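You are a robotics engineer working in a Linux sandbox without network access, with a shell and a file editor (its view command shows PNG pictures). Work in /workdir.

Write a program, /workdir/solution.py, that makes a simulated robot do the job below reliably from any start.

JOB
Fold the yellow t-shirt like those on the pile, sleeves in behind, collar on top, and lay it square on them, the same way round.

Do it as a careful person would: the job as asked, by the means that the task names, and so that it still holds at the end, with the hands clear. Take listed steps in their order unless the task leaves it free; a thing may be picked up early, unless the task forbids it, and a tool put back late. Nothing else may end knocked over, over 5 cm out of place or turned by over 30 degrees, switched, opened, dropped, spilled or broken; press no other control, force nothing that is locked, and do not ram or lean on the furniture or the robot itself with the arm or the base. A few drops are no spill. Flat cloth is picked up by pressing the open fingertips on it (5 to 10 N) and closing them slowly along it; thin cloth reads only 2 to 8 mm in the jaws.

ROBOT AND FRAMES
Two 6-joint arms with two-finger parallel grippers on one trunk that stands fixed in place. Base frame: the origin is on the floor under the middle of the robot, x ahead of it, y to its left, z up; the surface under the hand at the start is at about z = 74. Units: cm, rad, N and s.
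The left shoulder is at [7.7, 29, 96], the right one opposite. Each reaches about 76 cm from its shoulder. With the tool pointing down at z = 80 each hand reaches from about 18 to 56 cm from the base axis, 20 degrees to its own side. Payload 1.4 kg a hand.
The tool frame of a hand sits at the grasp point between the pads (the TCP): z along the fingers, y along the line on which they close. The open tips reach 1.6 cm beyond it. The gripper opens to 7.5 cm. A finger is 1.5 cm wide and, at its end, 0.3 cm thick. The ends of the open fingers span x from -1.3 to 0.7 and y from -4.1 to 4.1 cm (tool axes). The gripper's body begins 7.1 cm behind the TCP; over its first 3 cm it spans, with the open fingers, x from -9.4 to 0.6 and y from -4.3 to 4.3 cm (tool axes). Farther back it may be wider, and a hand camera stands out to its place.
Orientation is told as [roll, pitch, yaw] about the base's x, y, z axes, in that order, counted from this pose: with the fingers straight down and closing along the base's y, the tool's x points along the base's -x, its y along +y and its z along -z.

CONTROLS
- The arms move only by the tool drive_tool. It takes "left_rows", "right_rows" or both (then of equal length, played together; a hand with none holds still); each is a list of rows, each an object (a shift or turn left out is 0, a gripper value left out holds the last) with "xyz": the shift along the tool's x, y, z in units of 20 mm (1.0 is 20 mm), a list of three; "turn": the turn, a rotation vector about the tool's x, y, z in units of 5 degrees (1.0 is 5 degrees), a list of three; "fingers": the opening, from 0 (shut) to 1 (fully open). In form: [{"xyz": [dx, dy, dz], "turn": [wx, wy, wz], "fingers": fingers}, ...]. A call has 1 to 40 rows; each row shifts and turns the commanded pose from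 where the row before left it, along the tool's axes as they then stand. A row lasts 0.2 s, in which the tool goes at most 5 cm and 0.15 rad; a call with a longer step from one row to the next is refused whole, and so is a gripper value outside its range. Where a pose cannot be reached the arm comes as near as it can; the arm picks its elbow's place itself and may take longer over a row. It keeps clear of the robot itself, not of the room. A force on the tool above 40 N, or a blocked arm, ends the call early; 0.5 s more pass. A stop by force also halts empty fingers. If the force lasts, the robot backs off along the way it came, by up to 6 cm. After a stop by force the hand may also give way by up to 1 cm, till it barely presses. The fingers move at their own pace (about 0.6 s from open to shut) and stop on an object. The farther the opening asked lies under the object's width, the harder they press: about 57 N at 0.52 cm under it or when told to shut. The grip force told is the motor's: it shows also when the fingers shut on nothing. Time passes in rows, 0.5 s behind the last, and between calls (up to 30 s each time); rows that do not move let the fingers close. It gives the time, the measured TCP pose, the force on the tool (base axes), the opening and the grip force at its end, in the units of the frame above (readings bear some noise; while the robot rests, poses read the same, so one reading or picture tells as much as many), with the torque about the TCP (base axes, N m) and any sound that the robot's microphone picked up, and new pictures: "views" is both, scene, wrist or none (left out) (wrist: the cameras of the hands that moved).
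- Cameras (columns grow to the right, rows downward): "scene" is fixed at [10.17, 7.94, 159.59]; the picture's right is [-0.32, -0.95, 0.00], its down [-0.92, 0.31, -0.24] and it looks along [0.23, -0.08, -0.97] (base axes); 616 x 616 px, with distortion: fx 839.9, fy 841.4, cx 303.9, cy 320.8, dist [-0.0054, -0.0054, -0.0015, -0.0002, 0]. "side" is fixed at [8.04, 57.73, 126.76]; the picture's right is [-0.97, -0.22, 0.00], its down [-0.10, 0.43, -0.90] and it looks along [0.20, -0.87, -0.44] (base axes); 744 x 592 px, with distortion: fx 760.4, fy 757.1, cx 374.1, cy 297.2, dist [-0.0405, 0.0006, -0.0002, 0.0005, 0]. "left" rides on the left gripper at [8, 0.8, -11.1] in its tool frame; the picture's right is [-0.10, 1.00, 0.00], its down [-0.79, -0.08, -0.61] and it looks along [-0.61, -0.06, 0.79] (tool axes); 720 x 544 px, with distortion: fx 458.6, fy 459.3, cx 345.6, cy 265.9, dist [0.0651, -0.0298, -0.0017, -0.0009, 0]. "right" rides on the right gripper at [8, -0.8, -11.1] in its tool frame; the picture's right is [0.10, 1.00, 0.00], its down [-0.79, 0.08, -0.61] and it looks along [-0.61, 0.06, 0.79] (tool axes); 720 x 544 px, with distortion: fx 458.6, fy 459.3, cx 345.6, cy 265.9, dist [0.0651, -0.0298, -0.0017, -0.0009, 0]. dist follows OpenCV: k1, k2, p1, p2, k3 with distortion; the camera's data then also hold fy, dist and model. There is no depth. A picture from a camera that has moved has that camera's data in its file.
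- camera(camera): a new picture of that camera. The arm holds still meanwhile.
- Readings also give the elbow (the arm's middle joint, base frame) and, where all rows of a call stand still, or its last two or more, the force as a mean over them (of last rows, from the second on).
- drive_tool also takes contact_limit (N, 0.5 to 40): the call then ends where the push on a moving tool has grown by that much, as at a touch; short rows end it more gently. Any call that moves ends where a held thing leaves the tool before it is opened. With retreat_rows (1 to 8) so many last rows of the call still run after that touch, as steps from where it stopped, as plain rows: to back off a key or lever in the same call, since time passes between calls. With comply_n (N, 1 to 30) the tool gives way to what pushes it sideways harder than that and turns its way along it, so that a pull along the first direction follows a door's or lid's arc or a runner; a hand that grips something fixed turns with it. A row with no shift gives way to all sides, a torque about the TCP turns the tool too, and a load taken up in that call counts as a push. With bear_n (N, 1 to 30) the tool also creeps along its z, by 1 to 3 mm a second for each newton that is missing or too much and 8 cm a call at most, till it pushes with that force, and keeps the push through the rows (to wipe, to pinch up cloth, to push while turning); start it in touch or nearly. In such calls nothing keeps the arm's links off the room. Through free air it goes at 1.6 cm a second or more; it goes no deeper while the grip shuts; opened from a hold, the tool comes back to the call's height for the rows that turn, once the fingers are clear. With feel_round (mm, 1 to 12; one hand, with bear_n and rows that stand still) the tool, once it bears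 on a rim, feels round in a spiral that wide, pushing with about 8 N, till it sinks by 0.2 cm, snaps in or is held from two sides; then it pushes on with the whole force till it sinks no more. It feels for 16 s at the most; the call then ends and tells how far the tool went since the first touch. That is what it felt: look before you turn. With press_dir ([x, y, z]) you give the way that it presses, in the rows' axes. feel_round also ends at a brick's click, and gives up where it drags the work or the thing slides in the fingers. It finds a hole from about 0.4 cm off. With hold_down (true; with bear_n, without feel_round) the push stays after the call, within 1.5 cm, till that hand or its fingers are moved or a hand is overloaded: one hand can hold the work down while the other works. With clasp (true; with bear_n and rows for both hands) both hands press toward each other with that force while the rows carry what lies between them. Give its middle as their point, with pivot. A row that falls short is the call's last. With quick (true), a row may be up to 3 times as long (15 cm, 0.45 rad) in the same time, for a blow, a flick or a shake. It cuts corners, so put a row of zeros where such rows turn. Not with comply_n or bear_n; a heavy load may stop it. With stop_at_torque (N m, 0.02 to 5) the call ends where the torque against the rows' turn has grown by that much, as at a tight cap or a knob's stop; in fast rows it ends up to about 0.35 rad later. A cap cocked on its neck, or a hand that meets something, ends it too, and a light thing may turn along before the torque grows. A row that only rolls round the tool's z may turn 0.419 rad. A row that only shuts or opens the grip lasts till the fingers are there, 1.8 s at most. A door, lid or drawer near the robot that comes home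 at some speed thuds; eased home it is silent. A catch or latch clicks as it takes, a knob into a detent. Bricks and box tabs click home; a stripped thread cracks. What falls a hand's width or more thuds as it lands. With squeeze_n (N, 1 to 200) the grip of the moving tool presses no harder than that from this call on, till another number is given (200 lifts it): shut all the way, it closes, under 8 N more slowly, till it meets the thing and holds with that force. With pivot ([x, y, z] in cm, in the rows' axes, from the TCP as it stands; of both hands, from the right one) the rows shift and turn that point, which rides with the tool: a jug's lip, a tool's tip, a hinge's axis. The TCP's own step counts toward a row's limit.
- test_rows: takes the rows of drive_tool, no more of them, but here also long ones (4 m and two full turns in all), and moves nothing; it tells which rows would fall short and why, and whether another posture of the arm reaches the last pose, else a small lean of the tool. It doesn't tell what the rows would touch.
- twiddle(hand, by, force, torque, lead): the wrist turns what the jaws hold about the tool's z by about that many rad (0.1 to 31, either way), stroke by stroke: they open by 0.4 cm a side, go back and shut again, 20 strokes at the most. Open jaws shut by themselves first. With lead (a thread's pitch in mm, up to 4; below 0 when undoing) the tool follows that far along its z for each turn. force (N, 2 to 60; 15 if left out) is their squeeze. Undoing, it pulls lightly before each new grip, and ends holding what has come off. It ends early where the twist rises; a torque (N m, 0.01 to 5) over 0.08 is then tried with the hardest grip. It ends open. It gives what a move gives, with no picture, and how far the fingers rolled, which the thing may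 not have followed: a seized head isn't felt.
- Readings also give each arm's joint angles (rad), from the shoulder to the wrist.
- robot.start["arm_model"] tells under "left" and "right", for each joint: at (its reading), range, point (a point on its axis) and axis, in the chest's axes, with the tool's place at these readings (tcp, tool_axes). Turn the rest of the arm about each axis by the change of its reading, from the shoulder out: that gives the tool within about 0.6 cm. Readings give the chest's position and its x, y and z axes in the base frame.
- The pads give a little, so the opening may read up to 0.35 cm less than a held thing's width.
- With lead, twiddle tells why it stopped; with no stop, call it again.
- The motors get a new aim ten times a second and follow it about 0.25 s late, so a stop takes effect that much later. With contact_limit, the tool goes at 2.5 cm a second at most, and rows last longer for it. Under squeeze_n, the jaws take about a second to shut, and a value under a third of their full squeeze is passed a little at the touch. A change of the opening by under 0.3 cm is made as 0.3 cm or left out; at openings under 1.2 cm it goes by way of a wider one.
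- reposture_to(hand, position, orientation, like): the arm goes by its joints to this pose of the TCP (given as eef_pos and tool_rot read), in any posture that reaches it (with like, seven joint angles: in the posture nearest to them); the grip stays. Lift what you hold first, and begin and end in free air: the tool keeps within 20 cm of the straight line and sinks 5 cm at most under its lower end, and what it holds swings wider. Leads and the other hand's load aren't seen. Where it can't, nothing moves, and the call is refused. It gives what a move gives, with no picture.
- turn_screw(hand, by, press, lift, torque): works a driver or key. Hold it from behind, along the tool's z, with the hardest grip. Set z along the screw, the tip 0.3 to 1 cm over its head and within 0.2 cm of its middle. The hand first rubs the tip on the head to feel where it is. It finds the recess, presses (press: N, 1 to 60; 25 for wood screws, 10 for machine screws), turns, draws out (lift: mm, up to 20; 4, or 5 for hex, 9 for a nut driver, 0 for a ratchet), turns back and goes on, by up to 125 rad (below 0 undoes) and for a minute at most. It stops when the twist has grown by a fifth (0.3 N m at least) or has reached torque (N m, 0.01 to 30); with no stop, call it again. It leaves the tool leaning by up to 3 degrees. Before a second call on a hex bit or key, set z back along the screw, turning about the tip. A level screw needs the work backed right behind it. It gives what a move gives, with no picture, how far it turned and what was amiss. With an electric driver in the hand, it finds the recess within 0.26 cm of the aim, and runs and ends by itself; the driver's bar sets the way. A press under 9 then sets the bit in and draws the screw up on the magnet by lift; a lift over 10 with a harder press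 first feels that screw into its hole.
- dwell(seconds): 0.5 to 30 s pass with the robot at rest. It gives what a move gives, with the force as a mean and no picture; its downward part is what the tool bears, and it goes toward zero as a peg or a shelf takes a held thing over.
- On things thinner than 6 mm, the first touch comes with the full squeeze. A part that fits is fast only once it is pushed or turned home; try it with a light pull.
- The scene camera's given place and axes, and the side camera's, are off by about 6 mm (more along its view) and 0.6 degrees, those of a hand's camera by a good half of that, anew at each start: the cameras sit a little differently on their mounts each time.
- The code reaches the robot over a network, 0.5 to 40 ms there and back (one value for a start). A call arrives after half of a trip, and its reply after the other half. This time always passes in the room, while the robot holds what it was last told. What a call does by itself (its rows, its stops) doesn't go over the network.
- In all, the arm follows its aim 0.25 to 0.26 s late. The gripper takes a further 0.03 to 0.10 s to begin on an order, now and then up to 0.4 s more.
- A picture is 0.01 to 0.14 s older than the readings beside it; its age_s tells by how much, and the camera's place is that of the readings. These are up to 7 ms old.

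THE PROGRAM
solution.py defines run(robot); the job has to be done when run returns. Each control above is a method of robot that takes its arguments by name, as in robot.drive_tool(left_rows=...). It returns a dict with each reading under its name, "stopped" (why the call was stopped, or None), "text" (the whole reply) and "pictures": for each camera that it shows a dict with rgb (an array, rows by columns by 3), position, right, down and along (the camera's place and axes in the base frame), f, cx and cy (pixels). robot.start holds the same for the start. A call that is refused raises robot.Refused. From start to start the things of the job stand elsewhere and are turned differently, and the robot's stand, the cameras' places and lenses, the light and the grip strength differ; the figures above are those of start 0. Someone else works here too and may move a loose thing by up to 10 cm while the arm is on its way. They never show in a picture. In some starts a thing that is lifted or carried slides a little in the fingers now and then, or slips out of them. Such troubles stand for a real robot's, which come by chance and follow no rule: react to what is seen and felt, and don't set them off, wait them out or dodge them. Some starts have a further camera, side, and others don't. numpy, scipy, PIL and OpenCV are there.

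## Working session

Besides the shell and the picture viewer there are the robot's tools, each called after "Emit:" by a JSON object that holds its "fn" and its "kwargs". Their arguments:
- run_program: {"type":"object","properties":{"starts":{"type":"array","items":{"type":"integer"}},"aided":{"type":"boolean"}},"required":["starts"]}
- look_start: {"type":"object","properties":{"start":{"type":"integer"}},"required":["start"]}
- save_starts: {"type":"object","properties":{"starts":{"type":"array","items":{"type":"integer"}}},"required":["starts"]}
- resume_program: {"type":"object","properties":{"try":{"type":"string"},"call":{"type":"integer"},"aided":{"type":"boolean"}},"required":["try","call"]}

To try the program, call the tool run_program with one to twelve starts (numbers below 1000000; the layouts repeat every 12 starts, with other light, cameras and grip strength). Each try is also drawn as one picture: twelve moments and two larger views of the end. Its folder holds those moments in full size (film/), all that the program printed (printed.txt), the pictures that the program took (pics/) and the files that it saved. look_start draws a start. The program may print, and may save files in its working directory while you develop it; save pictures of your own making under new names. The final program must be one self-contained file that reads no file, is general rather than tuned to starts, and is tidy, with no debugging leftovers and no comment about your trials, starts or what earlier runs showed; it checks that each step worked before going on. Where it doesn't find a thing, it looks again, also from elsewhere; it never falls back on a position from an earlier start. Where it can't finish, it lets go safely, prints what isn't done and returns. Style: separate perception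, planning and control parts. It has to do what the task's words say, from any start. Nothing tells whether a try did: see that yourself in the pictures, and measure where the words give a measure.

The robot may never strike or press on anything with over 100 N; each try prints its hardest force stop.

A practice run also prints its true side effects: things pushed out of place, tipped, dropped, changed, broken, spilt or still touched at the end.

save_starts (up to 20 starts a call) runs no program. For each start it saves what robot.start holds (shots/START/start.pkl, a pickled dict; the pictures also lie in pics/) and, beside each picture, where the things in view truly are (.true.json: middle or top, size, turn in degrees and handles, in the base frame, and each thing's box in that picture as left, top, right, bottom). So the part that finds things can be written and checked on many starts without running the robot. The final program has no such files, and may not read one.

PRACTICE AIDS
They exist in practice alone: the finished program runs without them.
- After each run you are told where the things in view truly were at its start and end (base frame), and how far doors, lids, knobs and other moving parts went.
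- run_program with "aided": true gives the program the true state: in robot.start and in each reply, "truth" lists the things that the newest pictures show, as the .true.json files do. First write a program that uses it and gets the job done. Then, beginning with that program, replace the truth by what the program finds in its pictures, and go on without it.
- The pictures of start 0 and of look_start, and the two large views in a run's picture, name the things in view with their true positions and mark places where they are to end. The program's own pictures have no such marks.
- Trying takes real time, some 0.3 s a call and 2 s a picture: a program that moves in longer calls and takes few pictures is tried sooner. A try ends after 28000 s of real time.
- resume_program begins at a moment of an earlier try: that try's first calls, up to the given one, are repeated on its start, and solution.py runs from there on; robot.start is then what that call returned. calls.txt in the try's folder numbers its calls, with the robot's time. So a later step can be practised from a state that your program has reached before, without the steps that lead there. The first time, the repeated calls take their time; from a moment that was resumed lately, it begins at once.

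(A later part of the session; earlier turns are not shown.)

```bash
cd /workdir; cat src/d_motion.py src/f_control.py src/g_skills.py
```

```text
# ======================================================================================
# Planning: arm motions
# ======================================================================================

@dataclass
class Goal:
    """Where the fingertips are to go. The tool's axes are given, or left to the planner."""
    tip: np.ndarray
    axes: np.ndarray = None
    yaw: float = None        # wished for, where axes is not given
    fingers: float = None


@dataclass
class Pinch:
    """Where the cloth is to be taken, and the heading of the line on which the fingers close."""
    place: np.ndarray
    closing: float = None
    opening: float = 3.5
    height: float = 0.0


class MotionPlanner:
    """Chooses the tool's orientation along given fingertip paths, clear of joint stops, robot and room."""

    PLINTH = np.array([16.6, 44.0, 88.0])     # front, side and top of the beam that bears the arms
    NODE_SPACING = 6.0
    POSTURES = np.radians(np.array([(yaw, out, across) for yaw in range(-105, 106, 15)
                                    for out in range(-20, 101, 8) for across in (-28, -14, 0, 14, 28)], float))

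    PINCHES = np.radians(np.array([(yaw, lean) for yaw in range(-110, 111, 10) for lean in range(-42, 49, 6)], float))
    CAMERA = np.array([8.0, 0.0, -12.7])      # from the fingertips, in tool axes
    SIGHT = np.array([-0.37, 0.0, 0.93])      # through the middle of the picture's free half
    APART = 3.5

    def __init__(self, arms, room):
        self.arms, self.room = arms, room
        steps = (self.POSTURES[:, None] - self.POSTURES[None]).astype(np.float32)
        self.change = (steps ** 2).sum(-1)

    def violation(self, hand, tip, axes, other_balls=None):
        """How far (about cm) poses go beyond what is safe; 0 where they are fine."""
        arm, radius = self.arms[hand], ArmModel.BALLS[:, 4]
        joints, spare, balls = arm.solve(tip, axes)
        beyond = np.abs(balls) - self.PLINTH
        beyond[..., 0] = balls[..., 0] - self.PLINTH[0]
        plinth = length(np.maximum(beyond, 0)) + np.minimum(beyond.max(-1), 0) - radius
        hand_balls = balls[..., ArmModel.HAND, :]
        column = np.hypot(arm.distance(hand_balls), np.maximum(hand_balls[..., 2] - 108, 0)) - radius[ArmModel.HAND]
        pole = length(hand_balls[..., :2]) - radius[ArmModel.HAND]
        body = balls[..., ArmModel.BODY, :]
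        ground = self.room.height(body)
        gaps = [20 * (arm.joint_room(joints) - 0.11), spare - 0.8, plinth.min(-1) - 2.5, column.min(-1) - 10.0,
                pole.min(-1) - 8.0, (body[..., 2] - radius[ArmModel.BODY] - ground).min(-1) - 2.0]
        if other_balls is not None:
            apart = length(balls[..., :, None, :] - other_balls[..., None, :, :]) - radius - radius[:, None]
            gaps.append(apart.min((-1, -2)) - self.APART)
        return sum(np.maximum(-gap, 0) for gap in gaps)

    def balls(self, hand, tip, axes):
        return self.arms[hand].solve(np.asarray(tip, float), axes)[2]

    def posture_of(self, hand, tip, axes):
        bearing = self.arms[hand].bearing(tip)
        yaw, lean = yaw_and_lean(axes)
        return np.array([wrap(yaw - bearing), lean @ direction(bearing), lean @ left_of(direction(bearing))])

    def axes_of(self, hand, tip, postures):
        bearing = self.arms[hand].bearing(tip)
        out = direction(bearing)
        return tool_axes(bearing + postures[..., 0], postures[..., 1:2] * out + postures[..., 2:3] * left_of(out))

    def viewpoint(self, hand, target, distance, posture, other_pose):
        """A safe pose, near that posture, from which the hand's camera sees target beside the fingers."""
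        axes = self.axes_of(hand, target, self.POSTURES)
        stretch = np.array([0.8, 1.0, 1.25, 1.55])[:, None]
        tips = target - axes @ self.CAMERA - distance * stretch[..., None] * (axes @ self.SIGHT)
        axes = np.broadcast_to(axes, tips.shape + (3,))
        cost = ((self.POSTURES - posture) ** 2 @ [0.4, 1, 1] + 2 * (stretch - 1) ** 2
                + 5 * np.maximum(TABLE_Z + TRAVEL - tips[..., 2], 0)
                + 5 * self.violation(hand, tips, axes, self.balls(OTHER[hand], *other_pose)))
        best = np.unravel_index(cost.argmin(), cost.shape)
        return Goal(tips[best], axes[best], fingers=1.0)

    def pinch_options(self, hand, tip, closing):
        """Axes with both fingertips level, their cost and their balls, the best first."""
        yaw, lean = self.PINCHES.T
        yaw = yaw + self.arms[hand].bearing(tip)
        axes = tool_axes(yaw, lean[:, None] * direction(yaw))
        cost = self.PINCHES ** 2 @ [0.08, 1.0] + 5 * self.violation(hand, tip, axes)
        if closing is not None:
            cost += 1.5 * np.cos(yaw - closing) ** 2
        order = cost.argsort()
        return axes[order], cost[order], self.balls(hand, tip, axes[order])

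    def pinch_axes(self, pinches):
        """Tool axes for pinches (hand: Pinch) that are made together, and the cost of that choice."""
        options = {hand: self.pinch_options(hand, above(pinch.place, pinch.height), pinch.closing)
                   for hand, pinch in pinches.items()}
        if len(options) == 1:
            (hand, (axes, cost, _)), = options.items()
            return {hand: axes[0]}, cost[0]
        (left, left_cost, left_balls), (right, right_cost, right_balls) = (
            [part[:90] for part in options[hand]] for hand in HANDS)
        radius = ArmModel.BALLS[:, 4]
        apart = cdist(left_balls.reshape(-1, 3), right_balls.reshape(-1, 3)).reshape(len(left), len(radius), -1, len(radius))
        apart = (apart - radius - radius[:, None, None]).min((1, 3))
        cost = left_cost[:, None] + right_cost + 5 * np.maximum(self.APART + 0.5 - apart, 0)
        i, j = np.unravel_index(cost.argmin(), cost.shape)
        return {"left": left[i], "right": right[j]}, cost[i, j]

    def orient(self, hand, nodes, other_balls):
        """Axes for each node, by dynamic programming over a grid of postures."""
        options, back, total = [], [], np.zeros(1)
        for i, node in enumerate(nodes):
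            if node.axes is None:
                postures = self.POSTURES
                axes = self.axes_of(hand, node.tip, postures)
                cost = postures ** 2 @ [0.05, 0.25, 0.5]
                if node.yaw is not None:
                    cost += 0.8 * wrap(postures[:, 0] + self.arms[hand].bearing(node.tip) - node.yaw) ** 2
                alone = self.violation(hand, node.tip, axes)
                cost += 5 * alone
                if other_balls is not None:
                    near = alone < alone.min() + 1.0
                    cost[near] += 5 * (self.violation(hand, node.tip, axes[near], other_balls[i]) - alone[near])
                    cost[~near] += 50
            else:
                postures, axes, cost = self.posture_of(hand, node.tip, node.axes)[None], node.axes[None], 0.0
            if options:
                before = options[-1][0]
                change = self.change if len(before) == len(postures) > 1 else \
                    ((postures[:, None] - before[None]) ** 2).sum(-1)
                through = 4 * change + total.astype(np.float32)
                back.append(through.argmin(1))
                total = through.min(1) + cost
            options.append((postures, axes))
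        picks = [int(total.argmin())]
        for step in reversed(back):
            picks.append(step[picks[-1]])
        return np.array([axes[pick] for (_, axes), pick in zip(options, reversed(picks))])

    def plan(self, poses, goals):
        """Paths from poses (hand: tip, axes) through goals (hand: list of Goal), both hands in step.

        Returns tips and axes by hand, the node at which each goal is met, and the worst violation."""
        nodes = {hand: [Goal(*poses[hand])] for hand in goals}
        ends = []
        for leg in zip(*goals.values()):
            count = max(length(goal.tip - nodes[hand][-1].tip) for hand, goal in zip(goals, leg)) / self.NODE_SPACING
            count = max(1, math.ceil(count))
            for hand, goal in zip(goals, leg):
                last = nodes[hand][-1]
                steady = last.axes is not None and goal.axes is not None and np.abs(last.axes - goal.axes).max() < 0.1
                nodes[hand] += [Goal(last.tip + (goal.tip - last.tip) * i / count, goal.axes if steady else None,
                                     goal.yaw) for i in range(1, count)] + [goal]
            ends.append(len(nodes[hand]) - 1)
        count = ends[-1] + 1
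        tips = {hand: np.array([node.tip for node in nodes[hand]], float) for hand in goals}
        balls = {hand: np.repeat(self.balls(hand, *poses[hand])[None], count, 0) for hand in HANDS if hand not in goals}
        axes = {}

        def worst(hand):
            return self.violation(hand, tips[hand], axes[hand], balls[OTHER[hand]])[1:].max()

        for hand in list(goals) * len(goals):
            if hand not in axes or worst(hand) > 0:
                axes[hand] = self.orient(hand, nodes[hand], balls.get(OTHER[hand]))
                balls[hand] = self.balls(hand, tips[hand], axes[hand])
        return tips, axes, ends, max(worst(hand) for hand in goals)


# ======================================================================================
# Control: the arms
# ======================================================================================

class Arms:
    """Drives the two arms by fingertip poses and keeps track of what they were last told."""

    MAX_ROWS = 40
    MAX_TURN = 0.135

    def __init__(self, robot, planner, calibration):
        self.robot, self.planner, self.calibration = robot, planner, calibration
        self.reading = dict(robot.start)
        self.sent = {hand: self.read_pose(hand) for hand in HANDS}      # in the robot's own figures
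        self.told = {}                                                  # the same, corrected
        self.recalibrate()

    def recalibrate(self, hands=HANDS):
        self.told.update({hand: self.calibration.true_pose(hand, *self.sent[hand]) for hand in hands})

    def read_pose(self, hand):
        """Fingertip position and tool axes as read."""
        axes = Rotation.from_euler("xyz", self.reading[hand + "_tool_rot"]).as_matrix() @ FINGERS_DOWN
        return np.array(self.reading[hand + "_eef_pos"]) + TIP * axes[:, 2], axes

    def pose(self, hand):
        return self.calibration.true_pose(hand, *self.read_pose(hand))

    def tip(self, hand):
        return self.pose(hand)[0]

    def opening(self, hand):
        return self.reading[hand + "_gripper_width"]

    def force(self, hand):
        return np.array(self.reading[hand + "_wrist_force"])

    def rows(self, hand, track):
        """Rows that follow a track, and the pose that they end in as the robot counts."""
        tip, axes = self.sent[hand]
        rows = []
        for *pose, fingers in track:
            next_tip, next_axes = self.calibration.read_pose(hand, *pose)
            shift = axes.T @ ((next_tip - TIP * next_axes[:, 2]) - (tip - TIP * axes[:, 2]))
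            rows.append({"xyz": (shift / 2).round(4).tolist(),
                         "turn": (rotation_vector(axes.T @ next_axes) / math.radians(5)).round(4).tolist()})
            if fingers is not None:
                rows[-1]["fingers"] = float(fingers)
            tip, axes = next_tip, next_axes
        return rows, (tip, axes)

    def play(self, tracks, **options):
        """Plays tracks (hand: a tip, axes and fingers for each row). Returns whether a touch ended them."""
        count = len(next(iter(tracks.values())))
        for first in range(0, count, self.MAX_ROWS):
            rows = {hand: self.rows(hand, track[first:first + self.MAX_ROWS]) for hand, track in tracks.items()}
            reply = self.robot.drive_tool(**{hand + "_rows": rows[hand][0] for hand in rows}, **options)
            self.reading.update(reply)
            stopped = reply["stopped"] or next((text for key, text in reply.items() if "out of reach" in key), "")
            touched = "contact_limit" in options and "as much as was asked" in stopped
            for hand, (_, end) in rows.items():
                if touched:
                    (tip, axes), way = self.sent[hand], unit(end[0] - self.sent[hand][0])
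                    self.sent[hand] = tip + way * (way @ (self.read_pose(hand)[0] - tip)), axes
                else:
                    self.sent[hand] = self.read_pose(hand) if stopped else self.without_drift(hand, *end)
                    if "bear_n" in options:
                        self.sent[hand][0][2] = self.read_pose(hand)[0][2]
            self.recalibrate(rows)
            trace(self, reply, rows)  # DEV
            if touched:
                return True
            if stopped:
                raise Trouble("a move ended early: " + str(stopped))
        return False

    def without_drift(self, hand, sent_tip, sent_axes):
        """In free air the tool rests near its command; what lies beyond that is an error in our books."""
        if length(self.force(hand)) > 6.0:
            return sent_tip, sent_axes
        tip, axes = self.read_pose(hand)
        shift, turn = tip - sent_tip, rotation_vector(axes @ sent_axes.T)
        return (sent_tip + unit(shift) * max(0.0, length(shift) - 0.7),
                rotation(unit(turn) * max(0.0, length(turn) - 0.035)) @ sent_axes)

    def move(self, goals, speed=4.0, tolerance=2.0, **options):
        """Moves through goals (hand: Goal or list of them) at so many cm a row."""
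        goals = {hand: list(way) if isinstance(way, (list, tuple)) else [way] for hand, way in goals.items()}
        tips, axes, ends, violation = self.planner.plan(self.told, goals)
        if violation > 0: log("  violation", round(violation, 2))  # DEV
        if violation > tolerance:
            raise Trouble("no safe way for the arms")
        turns = {hand: rotation_vector(np.swapaxes(axes[hand][:-1], 1, 2) @ axes[hand][1:]) for hand in goals}
        spans = np.max([np.maximum(length(np.diff(tips[hand], axis=0)) / speed, length(turns[hand]) / self.MAX_TURN)
                        for hand in goals], 0)
        clock = np.r_[0, np.cumsum(spans + 1e-6)]
        tracks = {hand: [] for hand in goals}
        for leg, (first, last) in enumerate(zip([0] + ends, ends)):
            moments = np.linspace(clock[first], clock[last], math.ceil(clock[last] - clock[first]) + 1)[1:]
            for place in np.interp(moments, clock, np.arange(len(clock))):
                node = min(int(place), last - 1)
                part = place - node
                for hand in goals:
                    tracks[hand].append((tips[hand][node] * (1 - part) + tips[hand][node + 1] * part,
                                         axes[hand][node] @ rotation(turns[hand][node] * part),
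                                         goals[hand][leg].fingers))
        return self.play(tracks, **options)

    def shift(self, shifts, speed=2.0, fingers=None, **options):
        """Moves hands straight by shifts (hand: vector) without turning them."""
        count = max(1, math.ceil(max(length(np.asarray(shift, float)) for shift in shifts.values()) / speed))
        return self.play({hand: [(self.told[hand][0] + np.asarray(shift) * i / count, self.told[hand][1],
                                  fingers and fingers[hand])
                                 for i in range(1, count + 1)] for hand, shift in shifts.items()}, **options)

    def settle(self, hands):
        self.shift({hand: np.zeros(3) for hand in hands})

    def view(self, camera):
        reply = self.robot.camera(camera=camera)
        self.reading["truth"] = reply.get("truth", [])  # DEV
        return self.calibration.apply(View(camera, reply["pictures"][camera],
                                           self.read_pose(camera) if camera in HANDS else None))


# ======================================================================================
# Control: looking
# ======================================================================================

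class Eyes:
    """Moves the cameras to where they can see, and hands their views to perception."""

    AREA = Grid((8, -62), (92, 76), 0.15)
    STEEP = (0.0, -0.3, 0.0)
    FILL_POSTURES = (STEEP, (1.2, -0.1, 0.25), (-1.2, -0.1, -0.25), STEEP)
    CALIBRATION_POSTURES = ((-1.4, 0.0, 0.3, 42), (-0.7, 0.5, -0.3, 28), (0.0, -0.2, 0.0, 42),
                            (0.7, 0.5, 0.3, 28), (1.4, 0.0, -0.3, 42))

    def __init__(self, arms, room):
        self.arms, self.room, self.planner = arms, room, arms.planner

    def rise(self, hand):
        tip = self.arms.told[hand][0]
        return Goal(np.r_[tip[:2], max(tip[2], TABLE_Z + TRAVEL)], fingers=1.0)

    def park(self, hands=HANDS):
        """Takes hands aside, out of the scene camera's and each other's way."""
        goals = {hand: Goal(np.array([28.0, 44 * SIDE[hand], TABLE_Z + 26]), yaw=-0.6 * SIDE[hand]) for hand in hands}
        goals = {hand: [self.rise(hand), goal] for hand, goal in goals.items()
                 if length(goal.tip - self.arms.told[hand][0]) > 2}
        if goals:
            self.arms.move(goals)

    def look(self, hand, target, distance=40.0, posture=STEEP):
        self.park([OTHER[hand]])
        goal = self.planner.viewpoint(hand, target, distance, posture, self.arms.told[OTHER[hand]])
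        self.arms.move({hand: [self.rise(hand), goal]})
        self.arms.settle([hand])
        return self.arms.view(hand)

    def nearer_hand(self, point):
        return min(HANDS, key=lambda hand: self.planner.arms[hand].distance(point))

    def survey(self, height=0.6):
        """The whole shirt from above."""
        self.park()
        top = TopView(self.AREA, height).add(self.arms.view("scene"))
        for posture in self.FILL_POSTURES:
            spots = top.blind_spots()
            if not spots:
                break
            spot = spots[0]
            view = self.look(self.nearer_hand(spot), above(spot, 0), posture=posture)
            shift, agreement = top.offset(view, spot, 14, 3.0)
            log("  fill", spot, shift, round(agreement, 2))  # DEV
            if agreement > 0.2:
                view.position = view.position + np.r_[shift, 0]
            top.add(view)
        top.finish()
        dump(self.arms, top)  # DEV
        return top

    def calibrate(self, centre):
        """Views the shirt from many sides, to learn the cameras' and the joints' errors and the table's extent."""
        self.park()
        views = [self.arms.view("scene")]
        for hand in HANDS:
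            for *posture, distance in self.CALIBRATION_POSTURES:
                try:
                    views.append(self.look(hand, above(centre, 2), distance, posture))
                except Trouble:
                    log("  skipped a view")  # DEV
                    continue
        used = self.arms.calibration.fit(views, centre)
        log("  used", used, {k: np.r_[np.degrees(e[:-3]), e[-3:]] for k, e in self.arms.calibration.errors.items()})  # DEV
        self.arms.recalibrate()
        return views


# ======================================================================================
# Control: handling cloth
# ======================================================================================

class Hands:
    """Takes, carries and lays cloth."""

    HOVER = 4.5

    def __init__(self, arms, eyes):
        self.arms, self.eyes, self.planner = arms, eyes, arms.planner

    def aim(self, top, pinches):
        """Brings the hands over their pinches, and corrects the places by close views."""
        axes, cost = self.planner.pinch_axes(pinches)
        log("  pinch", {h: (p.place, np.degrees(yaw_and_lean(axes[h])[0]).round(), np.degrees(yaw_and_lean(axes[h])[1])) for h, p in pinches.items()}, round(cost, 2))  # DEV
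        self.eyes.park([hand for hand in HANDS if hand not in pinches])
        self.arms.move({hand: [self.eyes.rise(hand), Goal(above(pinch.place, max(TRAVEL, pinch.height + 6)), fingers=1.0),
                               Goal(above(pinch.place, pinch.height + self.HOVER), axes[hand])]
                        for hand, pinch in pinches.items()})
        self.arms.settle(pinches)
        shifts = {}
        for hand, pinch in pinches.items():
            shift, agreement = top.offset(self.arms.view(hand), pinch.place, 9, 2.5)
            log("  close", hand, shift, round(agreement, 2))  # DEV
            shift = shift * (0.6 if agreement > 0.3 and axes[hand][2, 2] < -0.9 else 0.0)
            shifts[hand] = np.r_[pinch.place - shift - self.arms.tip(hand)[:2], -2.0]
        return shifts

    def pinch(self, top, pinches, press=6.0, steps=5):
        shifts = self.aim(top, pinches)
        self.arms.shift(shifts, speed=0.8, fingers={hand: pinch.opening / JAW for hand, pinch in pinches.items()})
        for hand, pinch in pinches.items():
            tip, axes = self.arms.told[hand]
            wait = [None] * math.ceil(4 + (tip[2] - TABLE_Z) / 0.32)
            shut = [pinch.opening / JAW * (1 - i / steps) for i in range(1, steps + 1)]
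            self.arms.play({hand: [(tip, axes, fingers) for fingers in wait + shut]},
                           bear_n=press, press_dir=(axes.T @ -UP).tolist())

    def release(self, hands, opening=2.5):
        self.arms.shift({hand: np.zeros(3) for hand in hands}, fingers=dict.fromkeys(hands, opening / JAW))
        self.arms.shift({hand: 5 * UP for hand in hands}, speed=1.5)
```

```bash
cd /workdir; cat exp/common.py exp/e2.py exp/e3.py dev/devtools.py tools/build.py
```

```text
def setup(robot):
    S=start_of(robot); models={h:ArmModel(S,h) for h in HANDS}; room=Room(); pl=MotionPlanner(models,room); cal=Calibration(models)
    A=Arms(robot,pl,cal); E=Eyes(A,room); Hd=Hands(A,E)
    st=resume(A)
    if st:
        room.seen=st['seen']; room.update(); return A,E,Hd,room
    for k,p in S['pictures'].items(): room.add(View(k,p))
    room.update()
    c=np.array(truth(A)['centre'][:2]); views=E.calibrate(c)
    for h in HANDS[::-1]: views.append(E.look(h,above([42,38*SIDE[h]],0),45,(0.5*SIDE[h],0,0)))
    room.seen[:]=False
    for v in views: room.add(v)
    room.update(); save_state(errors=cal.errors,seen=room.seen)
    cv2.imwrite('room.png',cv2.resize(np.dstack([(room.heights-74)*3,room.margin*10+50,room.seen[1]*255]).clip(0,255).astype(np.uint8)[::-1,::-1],None,fx=3,fy=3,interpolation=0))
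    return A,E,Hd,room
def near_x(room,y):
    xs=np.arange(24,50.); return xs[np.argmax(room.clearance(np.c_[xs,xs*0+y])>3)]
def stretch(A,maxgap=50,limit=7):
    for k in range(4):
        a,b=A.told['left'][0],A.told['right'][0]; u=unit(a-b); d=(maxgap-length(a-b))/2
        if d<0.3: break
        t=A.shift({'left':u*d,'right':-u*d},speed=0.5,contact_limit=limit)
        T=(A.force('right')-A.force('left'))@u/2; log('  tension',round(T,1))
        if not t or T>6: break
    A.shift({'left':-u*0.5,'right':u*0.5}); g=length(A.told['left'][0]-A.told['right'][0]); log('  GAP',round(g,1)); return g
def side(A):
    try: A.robot.camera(camera='side')
    except Exception: pass
def run(robot):
    import traceback
    try: main(robot)
    except Exception: log(traceback.format_exc()[-900:]); print('EXC')
def tip_pinch(top,d,inset=1.5,opening=4.0,origin=None):
    o=top.grid.outline(top.cloth); d=unit(d); p=o[(o@d).argmax()]
    P=top.grid.points()[top.cloth]; n=unit(p-P[length(P-p)<3.5].mean(0))
    return Pinch(p-inset*n,heading(n),opening,0.5)
def two_lay(A,Hd,top,pin,centre,xn,height,far=None,maxgap=50):
    Hd.pinch(top,pin)
    yaw={h:yaw_and_lean(A.told[h][1])[0] for h in HANDS}; u=A.told['left'][0]-A.told['right'][0]; g=length(u); tw=wrap(np.pi/2-heading(u))
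    def at(x,z,g): return {h:Goal(above([x,centre+SIDE[h]*g/2],z),yaw=yaw[h]+tw) for h in HANDS}
    def go(*w,**k): A.move({h:[q[h] for q in w] for h in HANDS},**k)
    far=far or xn+height-6
    go({h:Goal(A.told[h][0]+4*UP,yaw=yaw[h]) for h in HANDS},at(far-4,height,g-2))
    if min(A.opening(h) for h in HANDS)<0.05: log('  MISSED')
    g=stretch(A,maxgap); side(A)
    go(at(far,height-1,g),at(xn+3,4,g),at(xn,1.2,g)); Hd.release(HANDS)

def corner(top,layout,point,inward,inset=1.5,opening=4.0,radius=5.0):
    p=layout.place(point); out=unit(layout.place(point+0.5*inward)-layout.place(point+1.5*inward))
    o=top.outline; near=length(o-p)<max(radius,length(o-p).min()+1); o=o[near]; q=o[(o@out-0.15*length(o-p)).argmax()]
    return Pinch(q-inset*out,heading(out),opening,0.3)
HEM_IN=unit([1,-1]); CUFF_IN=unit([-0.16,-0.99])
def side_pinches(A,top,lay,s,**k):
    m=np.array([1,s]); P=[corner(top,lay,Shirt.HEM*m,HEM_IN*m,**k),corner(top,lay,Shirt.CUFF*m,CUFF_IN*m,**k)]
    opts=[dict(zip(H,P)) for H in (HANDS,HANDS[::-1])]
    return min(opts,key=lambda o:A.planner.pinch_axes(o)[1])
def yaws(A,H): return {h:yaw_and_lean(A.told[h][1])[0] for h in H}
def follow(A,lay,ways,yaw,**k):
    A.move({h:[Goal(above(lay.to_table(p[:2]),p[2]),yaw=yaw[h]) for p in np.array(w,float)] for h,w in ways.items()},**k)
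def arc(p,q,rise,z0,z1,n=6):
    t=np.linspace(0,np.pi,n+1)[1:]; f=(1-np.cos(t))/2
    return np.c_[np.asarray(p)+f[:,None]*(np.asarray(q)-p),z0+(z1-z0)*f+rise*np.sin(t)]
def steps(A,lay,ways,yaw,**k):
    for i in range(len(next(iter(ways.values())))):
        follow(A,lay,{h:w[i:i+1] for h,w in ways.items()},yaw,**k); A.view('scene'); tlog(A)
def stretch(A,maxgap,step=1.0,lag=1.5):
    while True:
        a,b=A.told['left'][0],A.told['right'][0]; u=unit(a-b); g=length(A.tip('left')-A.tip('right'))
        log('  gap',round(length(a-b),1),round(g,1))
        if length(a-b)-g>lag or length(a-b)>maxgap: return length(a-b)
        A.shift({'left':u*step,'right':-u*step})
def main(robot):
    A,E,Hd,room=setup(robot); yc=13.; xn=near_x(room,yc); log('near',xn)
    top=E.survey(2.0); P=top.grid.points(); cl=top.cloth(); c=P[cl].mean(0); o=top.grid.outline(cl)
    pin=tip_pinch(top,o[length(o-c).argmax()]-c); pin.height=2.0
    near=np.array([xn+3,-3.]); D=direction(0.9)
    for k in range(4):
        h=min(HANDS,key=lambda h:A.planner.pinch_axes({h:pin})[1]-0.3*SIDE[h])
        Hd.pinch(top,{h:pin}); far=near+D*(44 if h=='left' else 34)
        A.move({h:[Goal(A.told[h][0]+12*UP),Goal(above(far,46)),Goal(above(near+3*D,4)),Goal(above(near,1.5))]}); Hd.release([h])
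        top=E.survey(); pin=tip_pinch(top,D); back=tip_pinch(top,-D); L=length(pin.place-back.place); log('  LENGTH',round(L,1))
        if L>39 and k>0: break
    two_lay(A,Hd,top,{'left':pin,'right':back},yc+2,xn+1,36,far=xn+32)
    top=E.survey(); apex=tip_pinch(top,[1,0]); ends={h:tip_pinch(top,[-0.3,SIDE[h]]) for h in HANDS}
    h=min(HANDS,key=lambda h:length(ends[h].place-apex.place)); log('  hem at',h)
    two_lay(A,Hd,top,{h:ends[h],OTHER[h]:apex},yc,xn,44,maxgap=40)
    top=E.survey()
    two_lay(A,Hd,top,{h:tip_pinch(top,[1,0.8*SIDE[h]]) for h in HANDS},yc,xn,44,maxgap=40)
    E.survey()
def grip(A,Hd,top,lay,s,**k):
    for inset,op in ((1.6,4),(2.2,5)):
        pin=side_pinches(A,top,lay,s,inset=inset,opening=op); Hd.pinch(top,pin)
        if min(A.opening(h) for h in pin)>0.05: return pin
        Hd.release(pin); top=Hd.eyes.survey(); lay=lay.fitted(top)
def side_lay(A,Hd,top,lay,x0,yc,W=8.8,fold=True,extra=8,gap=28.3):
    s=max((1,-1),key=lambda s:lay.place(Shirt.CUFF*[1,s])[0]); pin=grip(A,Hd,top,lay,s); hem,cuff=pin
    yaw=yaws(A,pin)
    turn=np.pi/2*SIDE[cuff]; new=Layout(np.array([x0+13,yc]),turn,np.zeros((0,2))); s=SIDE[cuff]
    P={hem:np.array([1.1,13.0*s]),cuff:np.array([1.1+gap,13*s])}
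    tw=wrap(turn-lay.turn); yaw={h:y+tw for h,y in yaw.items()}
    A.shift({h:4*UP for h in pin})
    far=-s*(23+extra)
    follow(A,new,{h:[(p[0],far*0.85,42),(p[0],far,41)] for h,p in P.items()},yaw,speed=3); g=stretch(A,36); A.view('scene'); tlog(A)
    P[hem][0]-=(g-gap)/2; P[cuff][0]+=(g-gap)/2
    follow(A,new,{h:[(p[0],far,36),(p[0],p[1]-4*s,3.5),(p[0],p[1],2.5)] for h,p in P.items()},yaw,speed=3); A.view('scene'); tlog(A)
    if fold:
        follow(A,new,{hem:arc(P[hem],(P[hem][0]+0.7,(2*W-12.5)*s),1.5,2.5,1.8),cuff:arc(P[cuff],(P[hem][0]+25.9,(2*W-20.4)*s),5,2.5,2.0)},yaw,speed=2.5)
    Hd.release(pin)
def far_fold(A,Hd,top,lay,W=8.8):
    s=max((1,-1),key=lambda s:lay.place(Shirt.CUFF*[1,s])[0]); pin=grip(A,Hd,top,lay,s); hem,cuff=pin
    yaw=yaws(A,pin); P={h:lay.to_shirt(p.place) for h,p in pin.items()}; log(P)
    follow(A,lay,{hem:arc(P[hem],(1.1,(2*W-12.5)*s),2.5,1,1.8),cuff:arc(P[cuff],(26.3,(2*W-20.4)*s),7,1,3.0)},yaw,speed=2.5); Hd.release(pin)
def main(robot):
    A,E,Hd,room=setup(robot); R=Recogniser()
    top=E.survey(); lay=R.layout(top); log(lay)
    side_lay(A,Hd,top,lay,24,10.5)
    top=E.survey(); lay=R.layout(top); log(lay)
    far_fold(A,Hd,top,lay)
    top=E.survey(); side(A)
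import json,glob,time,os,pickle,numpy as np,cv2
from scipy.spatial.transform import Rotation as _R
np.set_printoptions(precision=1,suppress=True,linewidth=250,legacy='1.25')
_log=None; _t=[time.time()]; T0=time.time(); N=[0]
def log(*a):
    global _log
    if not os.getcwd().startswith('/workdir/runs'): return print(*a)
    if _log is None: _log=open('log.txt','a')
    print(*a,file=_log,flush=True)
def truth(arms,name='yellow'):
    for t in arms.reading.get('truth',[]):
        if name in t['name']: return t
def tlog(arms):
    y=truth(arms)
    if y: log('  T',y['own_corners'],y['neck'],y['lies_open'],y['top_z']); return np.array(y['own_corners']),np.array(y['neck'])
def trace(arms,reply,hands):
    H=('left','right')
    with open('cmd.jsonl','a') as f: f.write(json.dumps({'t':arms.reading['time_s'],'p':{h:arms.read_pose(h)[0].tolist() for h in H},'sent':{h:[arms.sent[h][0].tolist(),arms.sent[h][1].tolist()] for h in H}})+'\n')
    o=f"t={reply['time_s']} ({time.time()-_t[0]:.0f}s)"; _t[0]=time.time()
    for h in hands:
        p,R=arms.pose(h); c,C=arms.told[h]
        o+=f" {h[0]}:{p} e{p-c} {np.degrees(np.linalg.norm(_R.from_matrix(R@C.T).as_rotvec())):.1f}d F{arms.force(h).round(0)} w{arms.opening(h)}"
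    ex={k[:30]:str(v)[:100] for k,v in reply.items() if k not in arms.robot.start and k not in('pictures','truth','text') and not any(w in k for w in('allow','mean','stop'))}
    log(o.replace('  ',' '),(reply['stopped'] or '')[:80].replace('the force on the tool changed by as much as was asked','touch'),ex or '')
def dump(arms,top):
    N[0]+=1; tlog(arms)
    cl=top.cloth
    if not cl.any(): return
    c=np.argwhere(cl); lo=np.maximum(c.min(0)-60,0); hi=c.max(0)+60; sl=(slice(lo[0],hi[0]),slice(lo[1],hi[1]))
    pickle.dump(dict(low=top.grid.place(lo),step=top.grid.step,height=top.height,classes=top.classes[sl],pattern=top.pattern[sl].astype(np.float16),colours=top.colours[sl],truth=arms.reading.get('truth'),t=arms.reading['time_s']),open(f'top{N[0]:02d}.pkl','wb'))
    log('  SURVEY',N[0],'area',round(top.grid.area(cl)),'t',arms.reading['time_s'])
def save_state(**k): pickle.dump(k,open('state.pkl','wb'))
def resume(arms):
    H=('left','right'); found=None
    if arms.reading['time_s']>0:
        for f in sorted(glob.glob(f'/workdir/runs/*_start{start_no()}/cmd.jsonl')):
            for l in open(f):
                e=json.loads(l)
                if 'sent' in e and abs(e['t']-arms.reading['time_s'])<20 and all(np.abs(np.array(e['p'][h])-arms.read_pose(h)[0]).max()<0.15 for h in H):
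                    arms.sent={h:(np.array(e['sent'][h][0]),np.array(e['sent'][h][1])) for h in H}; found=f
        log('resumed',found)
        st=pickle.load(open(os.path.dirname(found)+'/state.pkl','rb')); pickle.dump(st,open('state.pkl','wb'))
        arms.calibration.errors=st['errors']; arms.recalibrate(); return st
def start_of(robot):
    return robot.start if 'arm_model' in robot.start else pickle.load(open(f'/workdir/shots/{start_no() if start_no()<60 else 0}/start.pkl','rb'))
def start_no(): return int(os.getcwd().split('start')[-1].split('_')[0])
"""build.py dev [exp.py] | final"""
import sys,glob,re
src=''.join(open(f).read() for f in sorted(glob.glob('/workdir/src/*.py')))
if sys.argv[1]=='final':
    src=''.join(l for l in src.splitlines(True) if not l.rstrip().endswith('# DEV'))
    open('/workdir/solution.py','w').write(src)
else:
    src="import sys; sys.path.insert(0,'/workdir/dev')\nfrom devtools import *\n"+src
    open('/workdir/dev/lib.py','w').write(src)
    if len(sys.argv)>2: src+='\n\n'+open('/workdir/exp/common.py').read()+open(sys.argv[2]).read()
    if sys.argv[1]=='dev': open('/workdir/solution.py','w').write(src)
```

```bash
cd /workdir; cat dev/fake.py dev/fit_test.py tools/show.sh tools/tops.py tools/sheet.py; ls runs; ls runs/024_start2 runs/024_start2/film; ls shots/0 shots/0/pics; cat shots/0/pics/*scene*.true.json
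```

```text
"""A stand-in robot that only follows rows, to catch errors before a run."""
import sys,os,pickle,json,glob,numpy as np,time
from scipy.spatial.transform import Rotation as R
FD=np.diag([-1.,1,-1])
class Fake:
    class Refused(Exception): pass
    def __init__(s,n):
        s.start=pickle.load(open(f'/workdir/shots/{n}/start.pkl','rb')); s.r={k:v for k,v in s.start.items() if k not in('pictures','arm_model')}
        d=json.load(open(f'/workdir/shots/{n}/pics/000_scene.true.json')); s.start['truth']=s.r['truth']=d if isinstance(d,list) else d['things']; s.r['stopped']=None
        s.p0={h:s.pose(h) for h in('left','right')}
        from cam import Cam; import cv2
        s.world=None
        for k in ('side','left','right','scene'):
            im=Cam(s.start['pictures'][k]).ortho(74,0,100,-70,70,0.1); hsv=cv2.cvtColor(im,cv2.COLOR_RGB2HSV); ok=(hsv[...,1]>45)&(hsv[...,2]>30)
            if s.world is None: s.world=im*0+np.uint8([75,100,85]); s.world[850:]=50; s.world[:150]=150
            s.world[ok]=im[ok]
    def pose(s,h): return np.array(s.r[h+'_eef_pos']),R.from_euler('xyz',s.r[h+'_tool_rot']).as_matrix()@FD
    def drive_tool(s,**k):
        s.r['stopped']=None
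        for h in('left','right'):
            p,a=s.pose(h)
            for row in k.get(h+'_rows',[]):
                assert np.linalg.norm(row['xyz'])*2<=5*(3 if k.get('quick') else 1) and np.linalg.norm(row['turn'])*0.0873<=0.15*(3 if k.get('quick') else 1),row
                p=p+a@np.array(row['xyz'])*2; a=a@R.from_rotvec(np.radians(5)*np.array(row['turn'])).as_matrix()
                if 'fingers' in row: s.r[h+'_gripper_width']=max(0.3,7.5*row['fingers'])
                if 'contact_limit' in k and ((p+1.6*a[:,2])[2]<74.1 or len(k)>2 and np.linalg.norm(p-s.pose('left' if h=='right' else 'right')[0])>25): s.r['stopped']='as much as was asked'; break
            if 'bear_n' in k and h+'_rows' in k: p[2]=74.2-1.6*a[2,2]
            s.r[h+'_eef_pos']=p.tolist(); s.r[h+'_tool_rot']=R.from_matrix(a@FD).as_euler('xyz').tolist()
        s.r['time_s']=round(s.r['time_s']+0.5+0.2*max(len(k.get(h+'_rows',[])) for h in('left','right')),1)
        return dict(s.r)
    def camera(s,camera):
        from cam import Cam; import cv2
        pic=dict(s.start['pictures'][camera])
        if camera in s.p0:
            (p0,a0),(p,a)=s.p0[camera],s.pose(camera); T=a@a0.T
            pic['position']=p+T@(pic['position']-p0)
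            for k in('right','down','along'): pic[k]=T@pic[k]
        c=Cam(pic); h,w=c.rgb.shape[:2]; uv=np.stack(np.meshgrid(np.arange(w),np.arange(h)),-1).astype(float); P=c.onplane(uv,74)
        pic['rgb']=cv2.remap(s.world,((70-P[...,1])/.1).astype(np.float32),((100-P[...,0])/.1).astype(np.float32),cv2.INTER_LINEAR)
        return {'pictures':{camera:pic},'truth':s.r['truth']}
if __name__=='__main__':
    sys.path[:0]=['/workdir','/workdir/dev']; n=int(sys.argv[1]); d=f'/tmp/fake_start{n}'; os.system(f'rm -rf {d}; mkdir {d}'); os.chdir(d)
    import solution; t=time.time(); solution.run(Fake(n)); print('done',time.time()-t)
import sys,glob,pickle,time; sys.path[:0]=['/workdir/dev','/workdir/tools']
from lib import *; from sheet import sheet; from tops import render
def load(f):
    d=pickle.load(open(f,'rb')); t=TopView(Grid(d['low'],d['low']+np.array(d['classes'].shape)*d['step'],d['step']),d['height']); t.classes=d['classes']; t.pattern=d['pattern'].astype(np.float32); t.colours=d['colours']; return t.finish(),d
def draw(t,polys,pts=(),size=60):
    st=t.grid.step; n=int(size/st); lo=np.round(t.grid.cells((t.points.min(0)+t.points.max(0))/2)).astype(int)-n//2
    o=np.pad(t.colours,((n,n),(n,n),(0,0)))[lo[0]+n:lo[0]+2*n,lo[1]+n:lo[1]+2*n][::-1,::-1,::-1].copy(); low=t.grid.place(lo)
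    o=np.clip(o*(150/max(np.percentile(o[...,2],90),60)),0,255).astype(np.uint8)
    px=lambda p:np.int32(n-1-(np.asarray(p)[...,:2]-low)[...,::-1]/st)
    for P in polys: cv2.polylines(o,[np.ascontiguousarray(px(P))],True,(255,255,255),1,cv2.LINE_AA)
    for p,c in pts: cv2.circle(o,tuple(map(int,px(p))),5,c,2)
    return o
if __name__=='__main__':
    t0=time.time(); R=Recogniser(); print(time.time()-t0); T=[];L=[]
    for f in sorted(sum((glob.glob(a) for a in sys.argv[1:]),[])):
        t,d=load(f)
        if t.area<float(os.environ.get('A',560)): continue
        t0=time.time(); l=R.layout(t); y=[q for q in d['truth'] or [] if 'yellow' in q['name']]
        T.append(draw(t,[l.place(resample(Shirt.OUTLINE,300))],[(p,(0,0,255) if i<2 else (255,0,0)) for i,p in enumerate(y[0]['own_corners'])] if y else [])); L.append(f"{f.split('start')[1][:-4].replace('/top',':')} {l.misfit:.2f} {t.area:.0f} {'F' if t.print_at is not None else ''}")
    print(time.time()-t0); sheet(T,7,260,'/workdir/v/a.jpg',L)
#!/bin/bash
# show the last run's log (short) and surveys
cd /workdir; d=$(ls -d runs/* | tail -1); date; echo $d; grep -v "${G:-^  close\|^  fill\|^  T }" $d/log.txt | cut -c1-${N:-190} | tail -${L:-60}; W=${W:-450} S=${S:-60} python3 tools/tops.py $(basename $d | cut -c1-3)
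"""tops.py run [starts] : sheet of surveys, one row per start"""
import sys,glob,pickle,cv2,numpy as np,re,os
sys.path.insert(0,'/workdir/tools'); from sheet import sheet
def render(f,size=62,marks=True,res=0.15):
    d=pickle.load(open(f,'rb')); im=d['colours']; st=d['step']; n=int(size/st)
    c=np.argwhere(d['classes']==3); ctr=(c.min(0)+c.max(0))//2 if len(c) else np.array(im.shape[:2])//2
    P=np.pad(im,((n,n),(n,n),(0,0))); lo=ctr-n//2; o=P[lo[0]+n:lo[0]+2*n,lo[1]+n:lo[1]+2*n][::-1,::-1,::-1].copy(); low=d['low']+lo*st
    o=np.clip(o*(150/max(np.percentile(o[...,2],90),60)),0,255).astype(np.uint8)
    px=lambda p:(int(n-1-(p[1]-low[1])/st),int(n-1-(p[0]-low[0])/st))
    for v in range(-60,100,10):
        cv2.putText(o,str(v),(px([0,v])[0]-8,n-3),0,0.35,(255,255,255)); cv2.putText(o,str(v),(0,px([v,0])[1]+3),0,0.35,(255,255,255))
    y=[t for t in (d['truth'] or []) if 'yellow' in t['name']]; lab=''
    if y and marks:
        for p,col in zip(y[0]['own_corners']+[y[0]['neck']],[(0,0,255)]*2+[(255,0,0)]*2+[(255,255,255)]): cv2.circle(o,px(p),4,col,1 if p[2]<74.35 else 2)
        lab=str(y[0]['lies_open'])
    for p in d.get('marks',[]): cv2.drawMarker(o,px(p),(255,0,255),cv2.MARKER_CROSS,10,2)
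    return o,lab
if __name__=='__main__':
    run=sys.argv[1]; w=int(os.environ.get('W',250)); size=float(os.environ.get('S',56)); sel=os.environ.get('K')
    dirs=sorted(glob.glob(f'/workdir/runs/{run}_start*'),key=lambda d:int(d.split('start')[-1]))
    if len(sys.argv)>2: dirs=[d for d in dirs if d.split('start')[-1] in sys.argv[2:]]
    rows=[eval(f"sorted(glob.glob(d+'/top*.pkl'))[{sel or ':'}]") for d in dirs]; m=max(map(len,rows)); T=[];L=[]
    cols=int(os.environ.get('C',0))
    for d,r in zip(dirs,rows):
        for k in range(len(r) if cols else m):
            if k<len(r): o,lab=render(r[k],size); T.append(o); L.append(d.split('start')[-1]+':'+r[k][-6:-4]+' '+lab)
            else: T.append(np.zeros((9,9,3),np.uint8)); L.append('')
    sheet(T,cols or m,w,'/workdir/v/a.jpg',L)
import sys,cv2,numpy as np
def sheet(ims,cols,w,out,labels=None):
    T=[]
    for i,im in enumerate(ims):
        if isinstance(im,str):
            lab=im; im=cv2.imread(im)
        h=int(round(im.shape[0]*w/im.shape[1]))
        im=cv2.resize(im,(w,h),interpolation=cv2.INTER_AREA)
        if labels: cv2.putText(im,str(labels[i]),(4,16),0,0.5,(255,255,255),1,cv2.LINE_AA)
        T.append(im)
    H=max(t.shape[0] for t in T)
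    rows=(len(T)+cols-1)//cols
    S=np.zeros((rows*H,cols*w,3),np.uint8)
    for i,t in enumerate(T):
        S[(i//cols)*H:(i//cols)*H+t.shape[0],(i%cols)*w:(i%cols+1)*w]=t
    cv2.imwrite(out,S)
if __name__=='__main__':
    out,cols,w=sys.argv[1],int(sys.argv[2]),int(sys.argv[3])
    f=sys.argv[4:]
    sheet(f,cols,w,out,[x.replace('/pics','').replace('.png','')[-24:] for x in f])
002_start0
003_start0
004_start0
005_start0
006_start0
007_start0
008_start0
009_start0
010_start0
011_start0
012_start1
012_start2
012_start3
012_start8
013_start0
014_start0
014_start1
014_start2
014_start3
014_start4
014_start5
014_start6
014_start7
015_start0
015_start1
015_start3
018_start0
018_start1
018_start2
018_start3
018_start4
018_start5
018_start6
018_start7
018_start8
018_start9
019_start0
019_start1
019_start2
019_start3
019_start4
019_start5
019_start6
019_start7
019_start8
019_start9
020_start2
021_start2
022_start2
023_start2
024_start2
runs/024_start2:
calls.txt
cmd.jsonl
film
film.png
log.txt
pics
printed.txt
solution.py
state.pkl
top01.pkl
top02.pkl
top03.pkl

runs/024_start2/film:
00_243s.png
01_243s.png
02_243s.png
03_243s.png
04_257s.png
05_269s.png
06_275s.png
07_285s.png
08_303s.png
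09_303s.png
10_318s.png
11_319s.png
shots/0:
pics
start.pkl

shots/0/pics:
000_left.json
000_left.png
000_left.true.json
000_right.json
000_right.png
000_right.true.json
000_scene.json
000_scene.png
000_scene.true.json
000_side.json
000_side.png
000_side.true.json
{"time_s": 0.0, "things": [{"name": "yellow t-shirt", "centre": [37.7, 0.4, 76.2], "corners": [[25.7, 1.1, 75.0], [42.0, -7.7, 77.3], [48.2, 3.2, 74.9], [31.7, 9.4, 75.3]], "top_z": 80.1, "own_corners": [[34.4, -6.0, 75.7], [33.4, -3.0, 74.1], [39.1, -2.1, 74.1], [28.6, 7.7, 74.1]], "lies_open": 0.23, "neck": [40.2, 3.3, 74.4], "box": [201, 167, 365, 374]}, {"name": "folded red t-shirt", "centre": [37.9, -35.3, 79.1], "size": [18.0, 19.9, 2.0], "yaw": -109.0, "tilt": 0, "foot_top_z": [78.1, 80.1], "box": [525, 71, 625, 231]}, {"name": "folded white t-shirt", "centre": [37.4, -36.0, 77.0], "size": [18.0, 19.9, 2.0], "yaw": -108.0, "tilt": 0, "foot_top_z": [75.8, 78.3], "box": [529, 174, 625, 239]}, {"name": "folded blue t-shirt", "centre": [38.0, -35.6, 75.0], "size": [18.0, 19.9, 2.0], "yaw": -110.0, "tilt": 0, "foot_top_z": [73.7, 76.2], "box": [518, 194, 625, 240]}]}
```

```bash
cd /workdir; cat runs/024_start2/log.txt | cut -c1-260; ls start0/pics
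```

```text
resumed /workdir/runs/019_start2/cmd.jsonl
  T [[46.9, 31.2, 74.2], [21.9, 27.5, 75.2], [25.0, -1.1, 75.1], [57.7, 5.0, 74.4]] [37.3, -6.6, 74.2] 0.9 77.2
  SURVEY 1 area 1131 t 242.7
Layout(middle=array([35.4, 11.8]), turn=4.813192517731773, folds=array([[ 4.7, 14.8]]), misfit=0.34140602097013684)
  pinch {'left': (array([46.6, 31.1]), -38.0, array([0., 0.])), 'right': (array([57. ,  6.8]), 76.0, array([10.3, 40.7]))} 0.67
t=249.4 (6s) l:[46.2 31.1 78.5] e[-0.4 0. -0.3] 1.1d F[-4. 0. -0.] w7.5 r:[56.8 6.5 78.5] e[-0.1 -0.3 -0.3] 1.1d F[-2. -1. 1.] w7.5  
t=250.1 (0s) l:[46.3 31.1 78.4] e[-0.3 -0. -0.4] 0.8d F[-3. -0. 1.] w7.5 r:[56.5 6.7 78.5] e[-0.5 -0.1 -0.3] 0.6d F[-0. 0. -0.] w7.5  
  close left [ 0.9 -0.4] 0.71
  close right [ 2.2 -1.6] 0.17
t=251.9 (5s) l:[46.2 31.3 76.6] e[-0.1 -0.1 -0.2] 0.7d F[-1. 0. 1.] w4.0 r:[56.6 6.8 76.2] e[-0.8 -0.1 -0.6] 1.4d F[-5. -3. 1.] w4.0  
t=257.1 (18s) l:[46. 31.2 74.4] e[-0.4 -0.2 0. ] 1.3d F[-1. -2. 9.] w0.25  
t=261.3 (18s) r:[57.1 7.9 75.1] e[-0.4 1.  0. ] 3.5d F[2. 1. 8.] w0.15  
t=262.2 (4s) l:[46.5 31.3 77.7] e[ 0.2 -0.1 -0.7] 0.9d F[-0. -2. -2.] w0.25 r:[56.8 7.2 77.6] e[-0.3 0.1 -0.6] 1.6d F[ 0. -1. -2.] w0.15  
t=266.6 (17s) l:[ 67.7 28.5 114.3] e[-0.2 0.1 -0.6] 2.0d F[ 1. -0. 2.] w0.25 r:[ 68.  0. 113.9] e[ 0. -0.1 -0.7] 2.0d F[-1. -0. 0.] w0.15  
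  gap 28.4 28.5
t=267.3 (2s) l:[ 67.8 29.5 114.2] e[-0.2 0.1 -0.7] 1.9d F[ 1. -1. 1.] w0.25 r:[ 68.3 -0.9 113.4] e[ 0.3 0. -1.2] 2.1d F[5. 4. 1.] w0.15  
  gap 30.4 30.4
t=268.0 (2s) l:[ 67.8 30.1 113.9] e[-0.1 -0.2 -0.7] 2.0d F[ 3. -4. 1.] w0.25 r:[ 68.1 -1.6 113.6] e[ 0.1 0.4 -1. ] 2.2d F[5. 4. 1.] w0.15  
  gap 32.2 31.7
t=268.7 (2s) l:[ 67.9 30.6 114. ] e[-0. -0.7 -0.6] 2.9d F[-2. -4. -3.] w0.25 r:[ 68.  -2.1 113.6] e[-0.  0.8 -1. ] 3.0d F[6. 6. 2.] w0.15  
  gap 34.2 32.8
t=269.4 (2s) l:[ 68.  31. 113.9] e[ 0. -1.3 -0.6] 3.7d F[ 3. -6. 2.] w0.25 r:[ 67.7 -2.7 113.8] e[-0.3 1.2 -0.8] 3.8d F[4. 6. 1.] w0.15  
  gap 36.2 33.8
  T [[68.3, 29.1, 112.1], [68.4, 27.2, 87.4], [65.6, 8.1, 77.7], [68.1, -5.2, 114.3]] [65.0, -2.1, 93.5] 0.16 116.1
t=275.3 (22s) l:[24.6 31.4 76.2] e[ 0.4 -0.6 -0.2] 2.0d F[-0. -6. 1.] w0.25 r:[24.4 -1.9 77.1] e[0.4 1.9 0.6] 4.8d F[ 2. 6. -0.] w0.15  
  T [[24.6, 31.4, 76.4], [48.2, 30.4, 74.2], [55.4, 8.0, 74.1], [25.3, -2.2, 76.9]] [39.1, -4.6, 75.0] 0.79 77.8
t=278.6 (13s) l:[32.1 32. 75.7] e[ 0.2 0.4 -0.1] 1.2d F[-2. -0. 2.] w0.25 r:[39.4 6.3 76.3] e[-0.4 -0.1 0.3] 1.4d F[-3. -3. 1.] w0.15  
t=279.5 (3s) l:[32.1 32. 75.7] e[ 0.2 0.3 -0.1] 1.0d F[ 0. -0. -1.] w2.45 r:[39.6 6.6 76.3] e[-0.2 0.1 0.3] 1.2d F[-4. -3. 1.] w2.45  
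t=280.8 (4s) l:[32.3 31.9 80.4] e[ 0.4 0.3 -0.4] 1.1d F[ 0. 0. -2.] w2.45 r:[39.9 6.7 80.8] e[ 0.1 0.2 -0.2] 1.1d F[ 1. 0. -2.] w2.45  
t=285.4 (4s) l:[28.5 44. 99.9] e[ 0.5 -0. -0.1] 1.6d F[-1. -0. -2.] w7.5 r:[ 28.6 -44.1 99.8] e[ 0.6 -0.1 -0.2] 0.6d F[-2. 1. -1.] w7.5  
t=288.1 (3s) l:[42.3 32.2 97.9] e[ 0.6 0.2 -0. ] 1.7d F[-2. -1. -2.] w7.5  
t=288.8 (0s) l:[42. 32.1 97.9] e[ 0.4 0.1 -0. ] 1.3d F[-4. -0. -2.] w7.5  
  fill [50.1 32.5] [ 1.1 -0.4] 0.6
  T [[34.0, 32.7, 74.8], [48.8, 30.5, 74.2], [55.3, 8.0, 74.1], [39.7, 5.9, 74.9]] [38.5, -3.9, 74.7] 0.66 77.9
  SURVEY 2 area 832 t 288.8
Layout(middle=array([35.9, 14.2]), turn=4.694253721457181, folds=array([[4.8, 6.6]]), misfit=0.5166992385830721)
  pinch {'left': (array([48.8, 30.9]), -39.0, array([0., 0.])), 'right': (array([56.2,  9.5]), 68.0, array([15.6, 39. ]))} 0.68
t=295.8 (6s) l:[48.9 31.3 78.9] e[0.1 0.4 0.1] 1.6d F[-1. 1. 1.] w7.5 r:[56.8 9.5 79.3] e[ 0.5 -0.  0.5] 1.1d F[-3. -1. 1.] w7.5  
t=296.5 (0s) l:[49. 31.3 78.9] e[0.2 0.4 0.1] 1.3d F[-0. -0. 2.] w7.5 r:[56.6 9.6 79.3] e[0.3 0. 0.4] 0.8d F[1. 0. 0.] w7.5  
  close left [ 0.9 -0.4] 0.55
  close right [ 1.2 -0.1] 0.07
t=298.0 (4s) l:[48.3 31.3 76.9] e[0.2 0.5 0.1] 1.3d F[0. 0. 1.] w4.0 r:[55.8 9.2 77. ] e[-0.1 -0.3 0.1] 0.5d F[-1. -1. 2.] w4.0  
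t=302.9 (15s) l:[48. 31.2 74.5] e[-0.1 0.4 0. ] 1.6d F[ 0. -1. 8.] w0.25  
t=307.5 (17s) r:[56.4 10.2 75.1] e[0.4 0.7 0. ] 2.9d F[-5. -3. 7.] w0.19  
{'left': array([ 2.1, 12.7]), 'right': array([23.3, 20.4])}
t=311.3 (19s) l:[41.4 32.4 75.5] e[ 0.1 0.3 -0.3] 1.3d F[-2. -1. 0.] w0.25 r:[32.7 6.9 76.3] e[-0.2 -0.1 -0.7] 1.4d F[1. 0. 1.] w0.19  
t=312.2 (4s) l:[41.5 32.3 75.5] e[ 0.2 0.3 -0.3] 1.1d F[-3. 0. 0.] w2.45 r:[32.7 6.9 76.2] e[-0.2 -0.1 -0.7] 1.2d F[-0. -1. 1.] w2.48  
t=313.6 (5s) l:[41.9 32.3 80.2] e[ 0.5 0.2 -0.5] 1.1d F[ 0. 0. -1.] w2.45 r:[32.9 7.1 80.8] e[ 0.  0.1 -0.7] 1.3d F[ 1. -0. -1.] w2.48  
t=318.1 (3s) l:[28.5 43.9 99.8] e[ 0.5 -0.1 -0.2] 1.3d F[ 1. -1. -2.] w7.47 r:[ 28.4 -44.3 99. ] e[ 0.2 -0.2 -0.6] 0.4d F[-2. 1. -1.] w7.5  
  T [[35.2, 33.0, 74.8], [42.2, 31.1, 75.2], [34.5, 7.1, 76.3], [39.8, 6.4, 75.8]] [39.2, -4.2, 74.2] 0.43 78.0
  SURVEY 3 area 530 t 318.1
000_left.json
000_left.png
000_right.json
000_right.png
000_scene.json
000_scene.png
000_side.json
000_side.png
```

```bash
cd /workdir; mkdir -p v; python3 tools/sheet.py v/b.jpg 2 620 start0/pics/000_scene.png start0/pics/000_side.png; W=420 S=60 python3 tools/tops.py 024
```

```text
(no output)
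```

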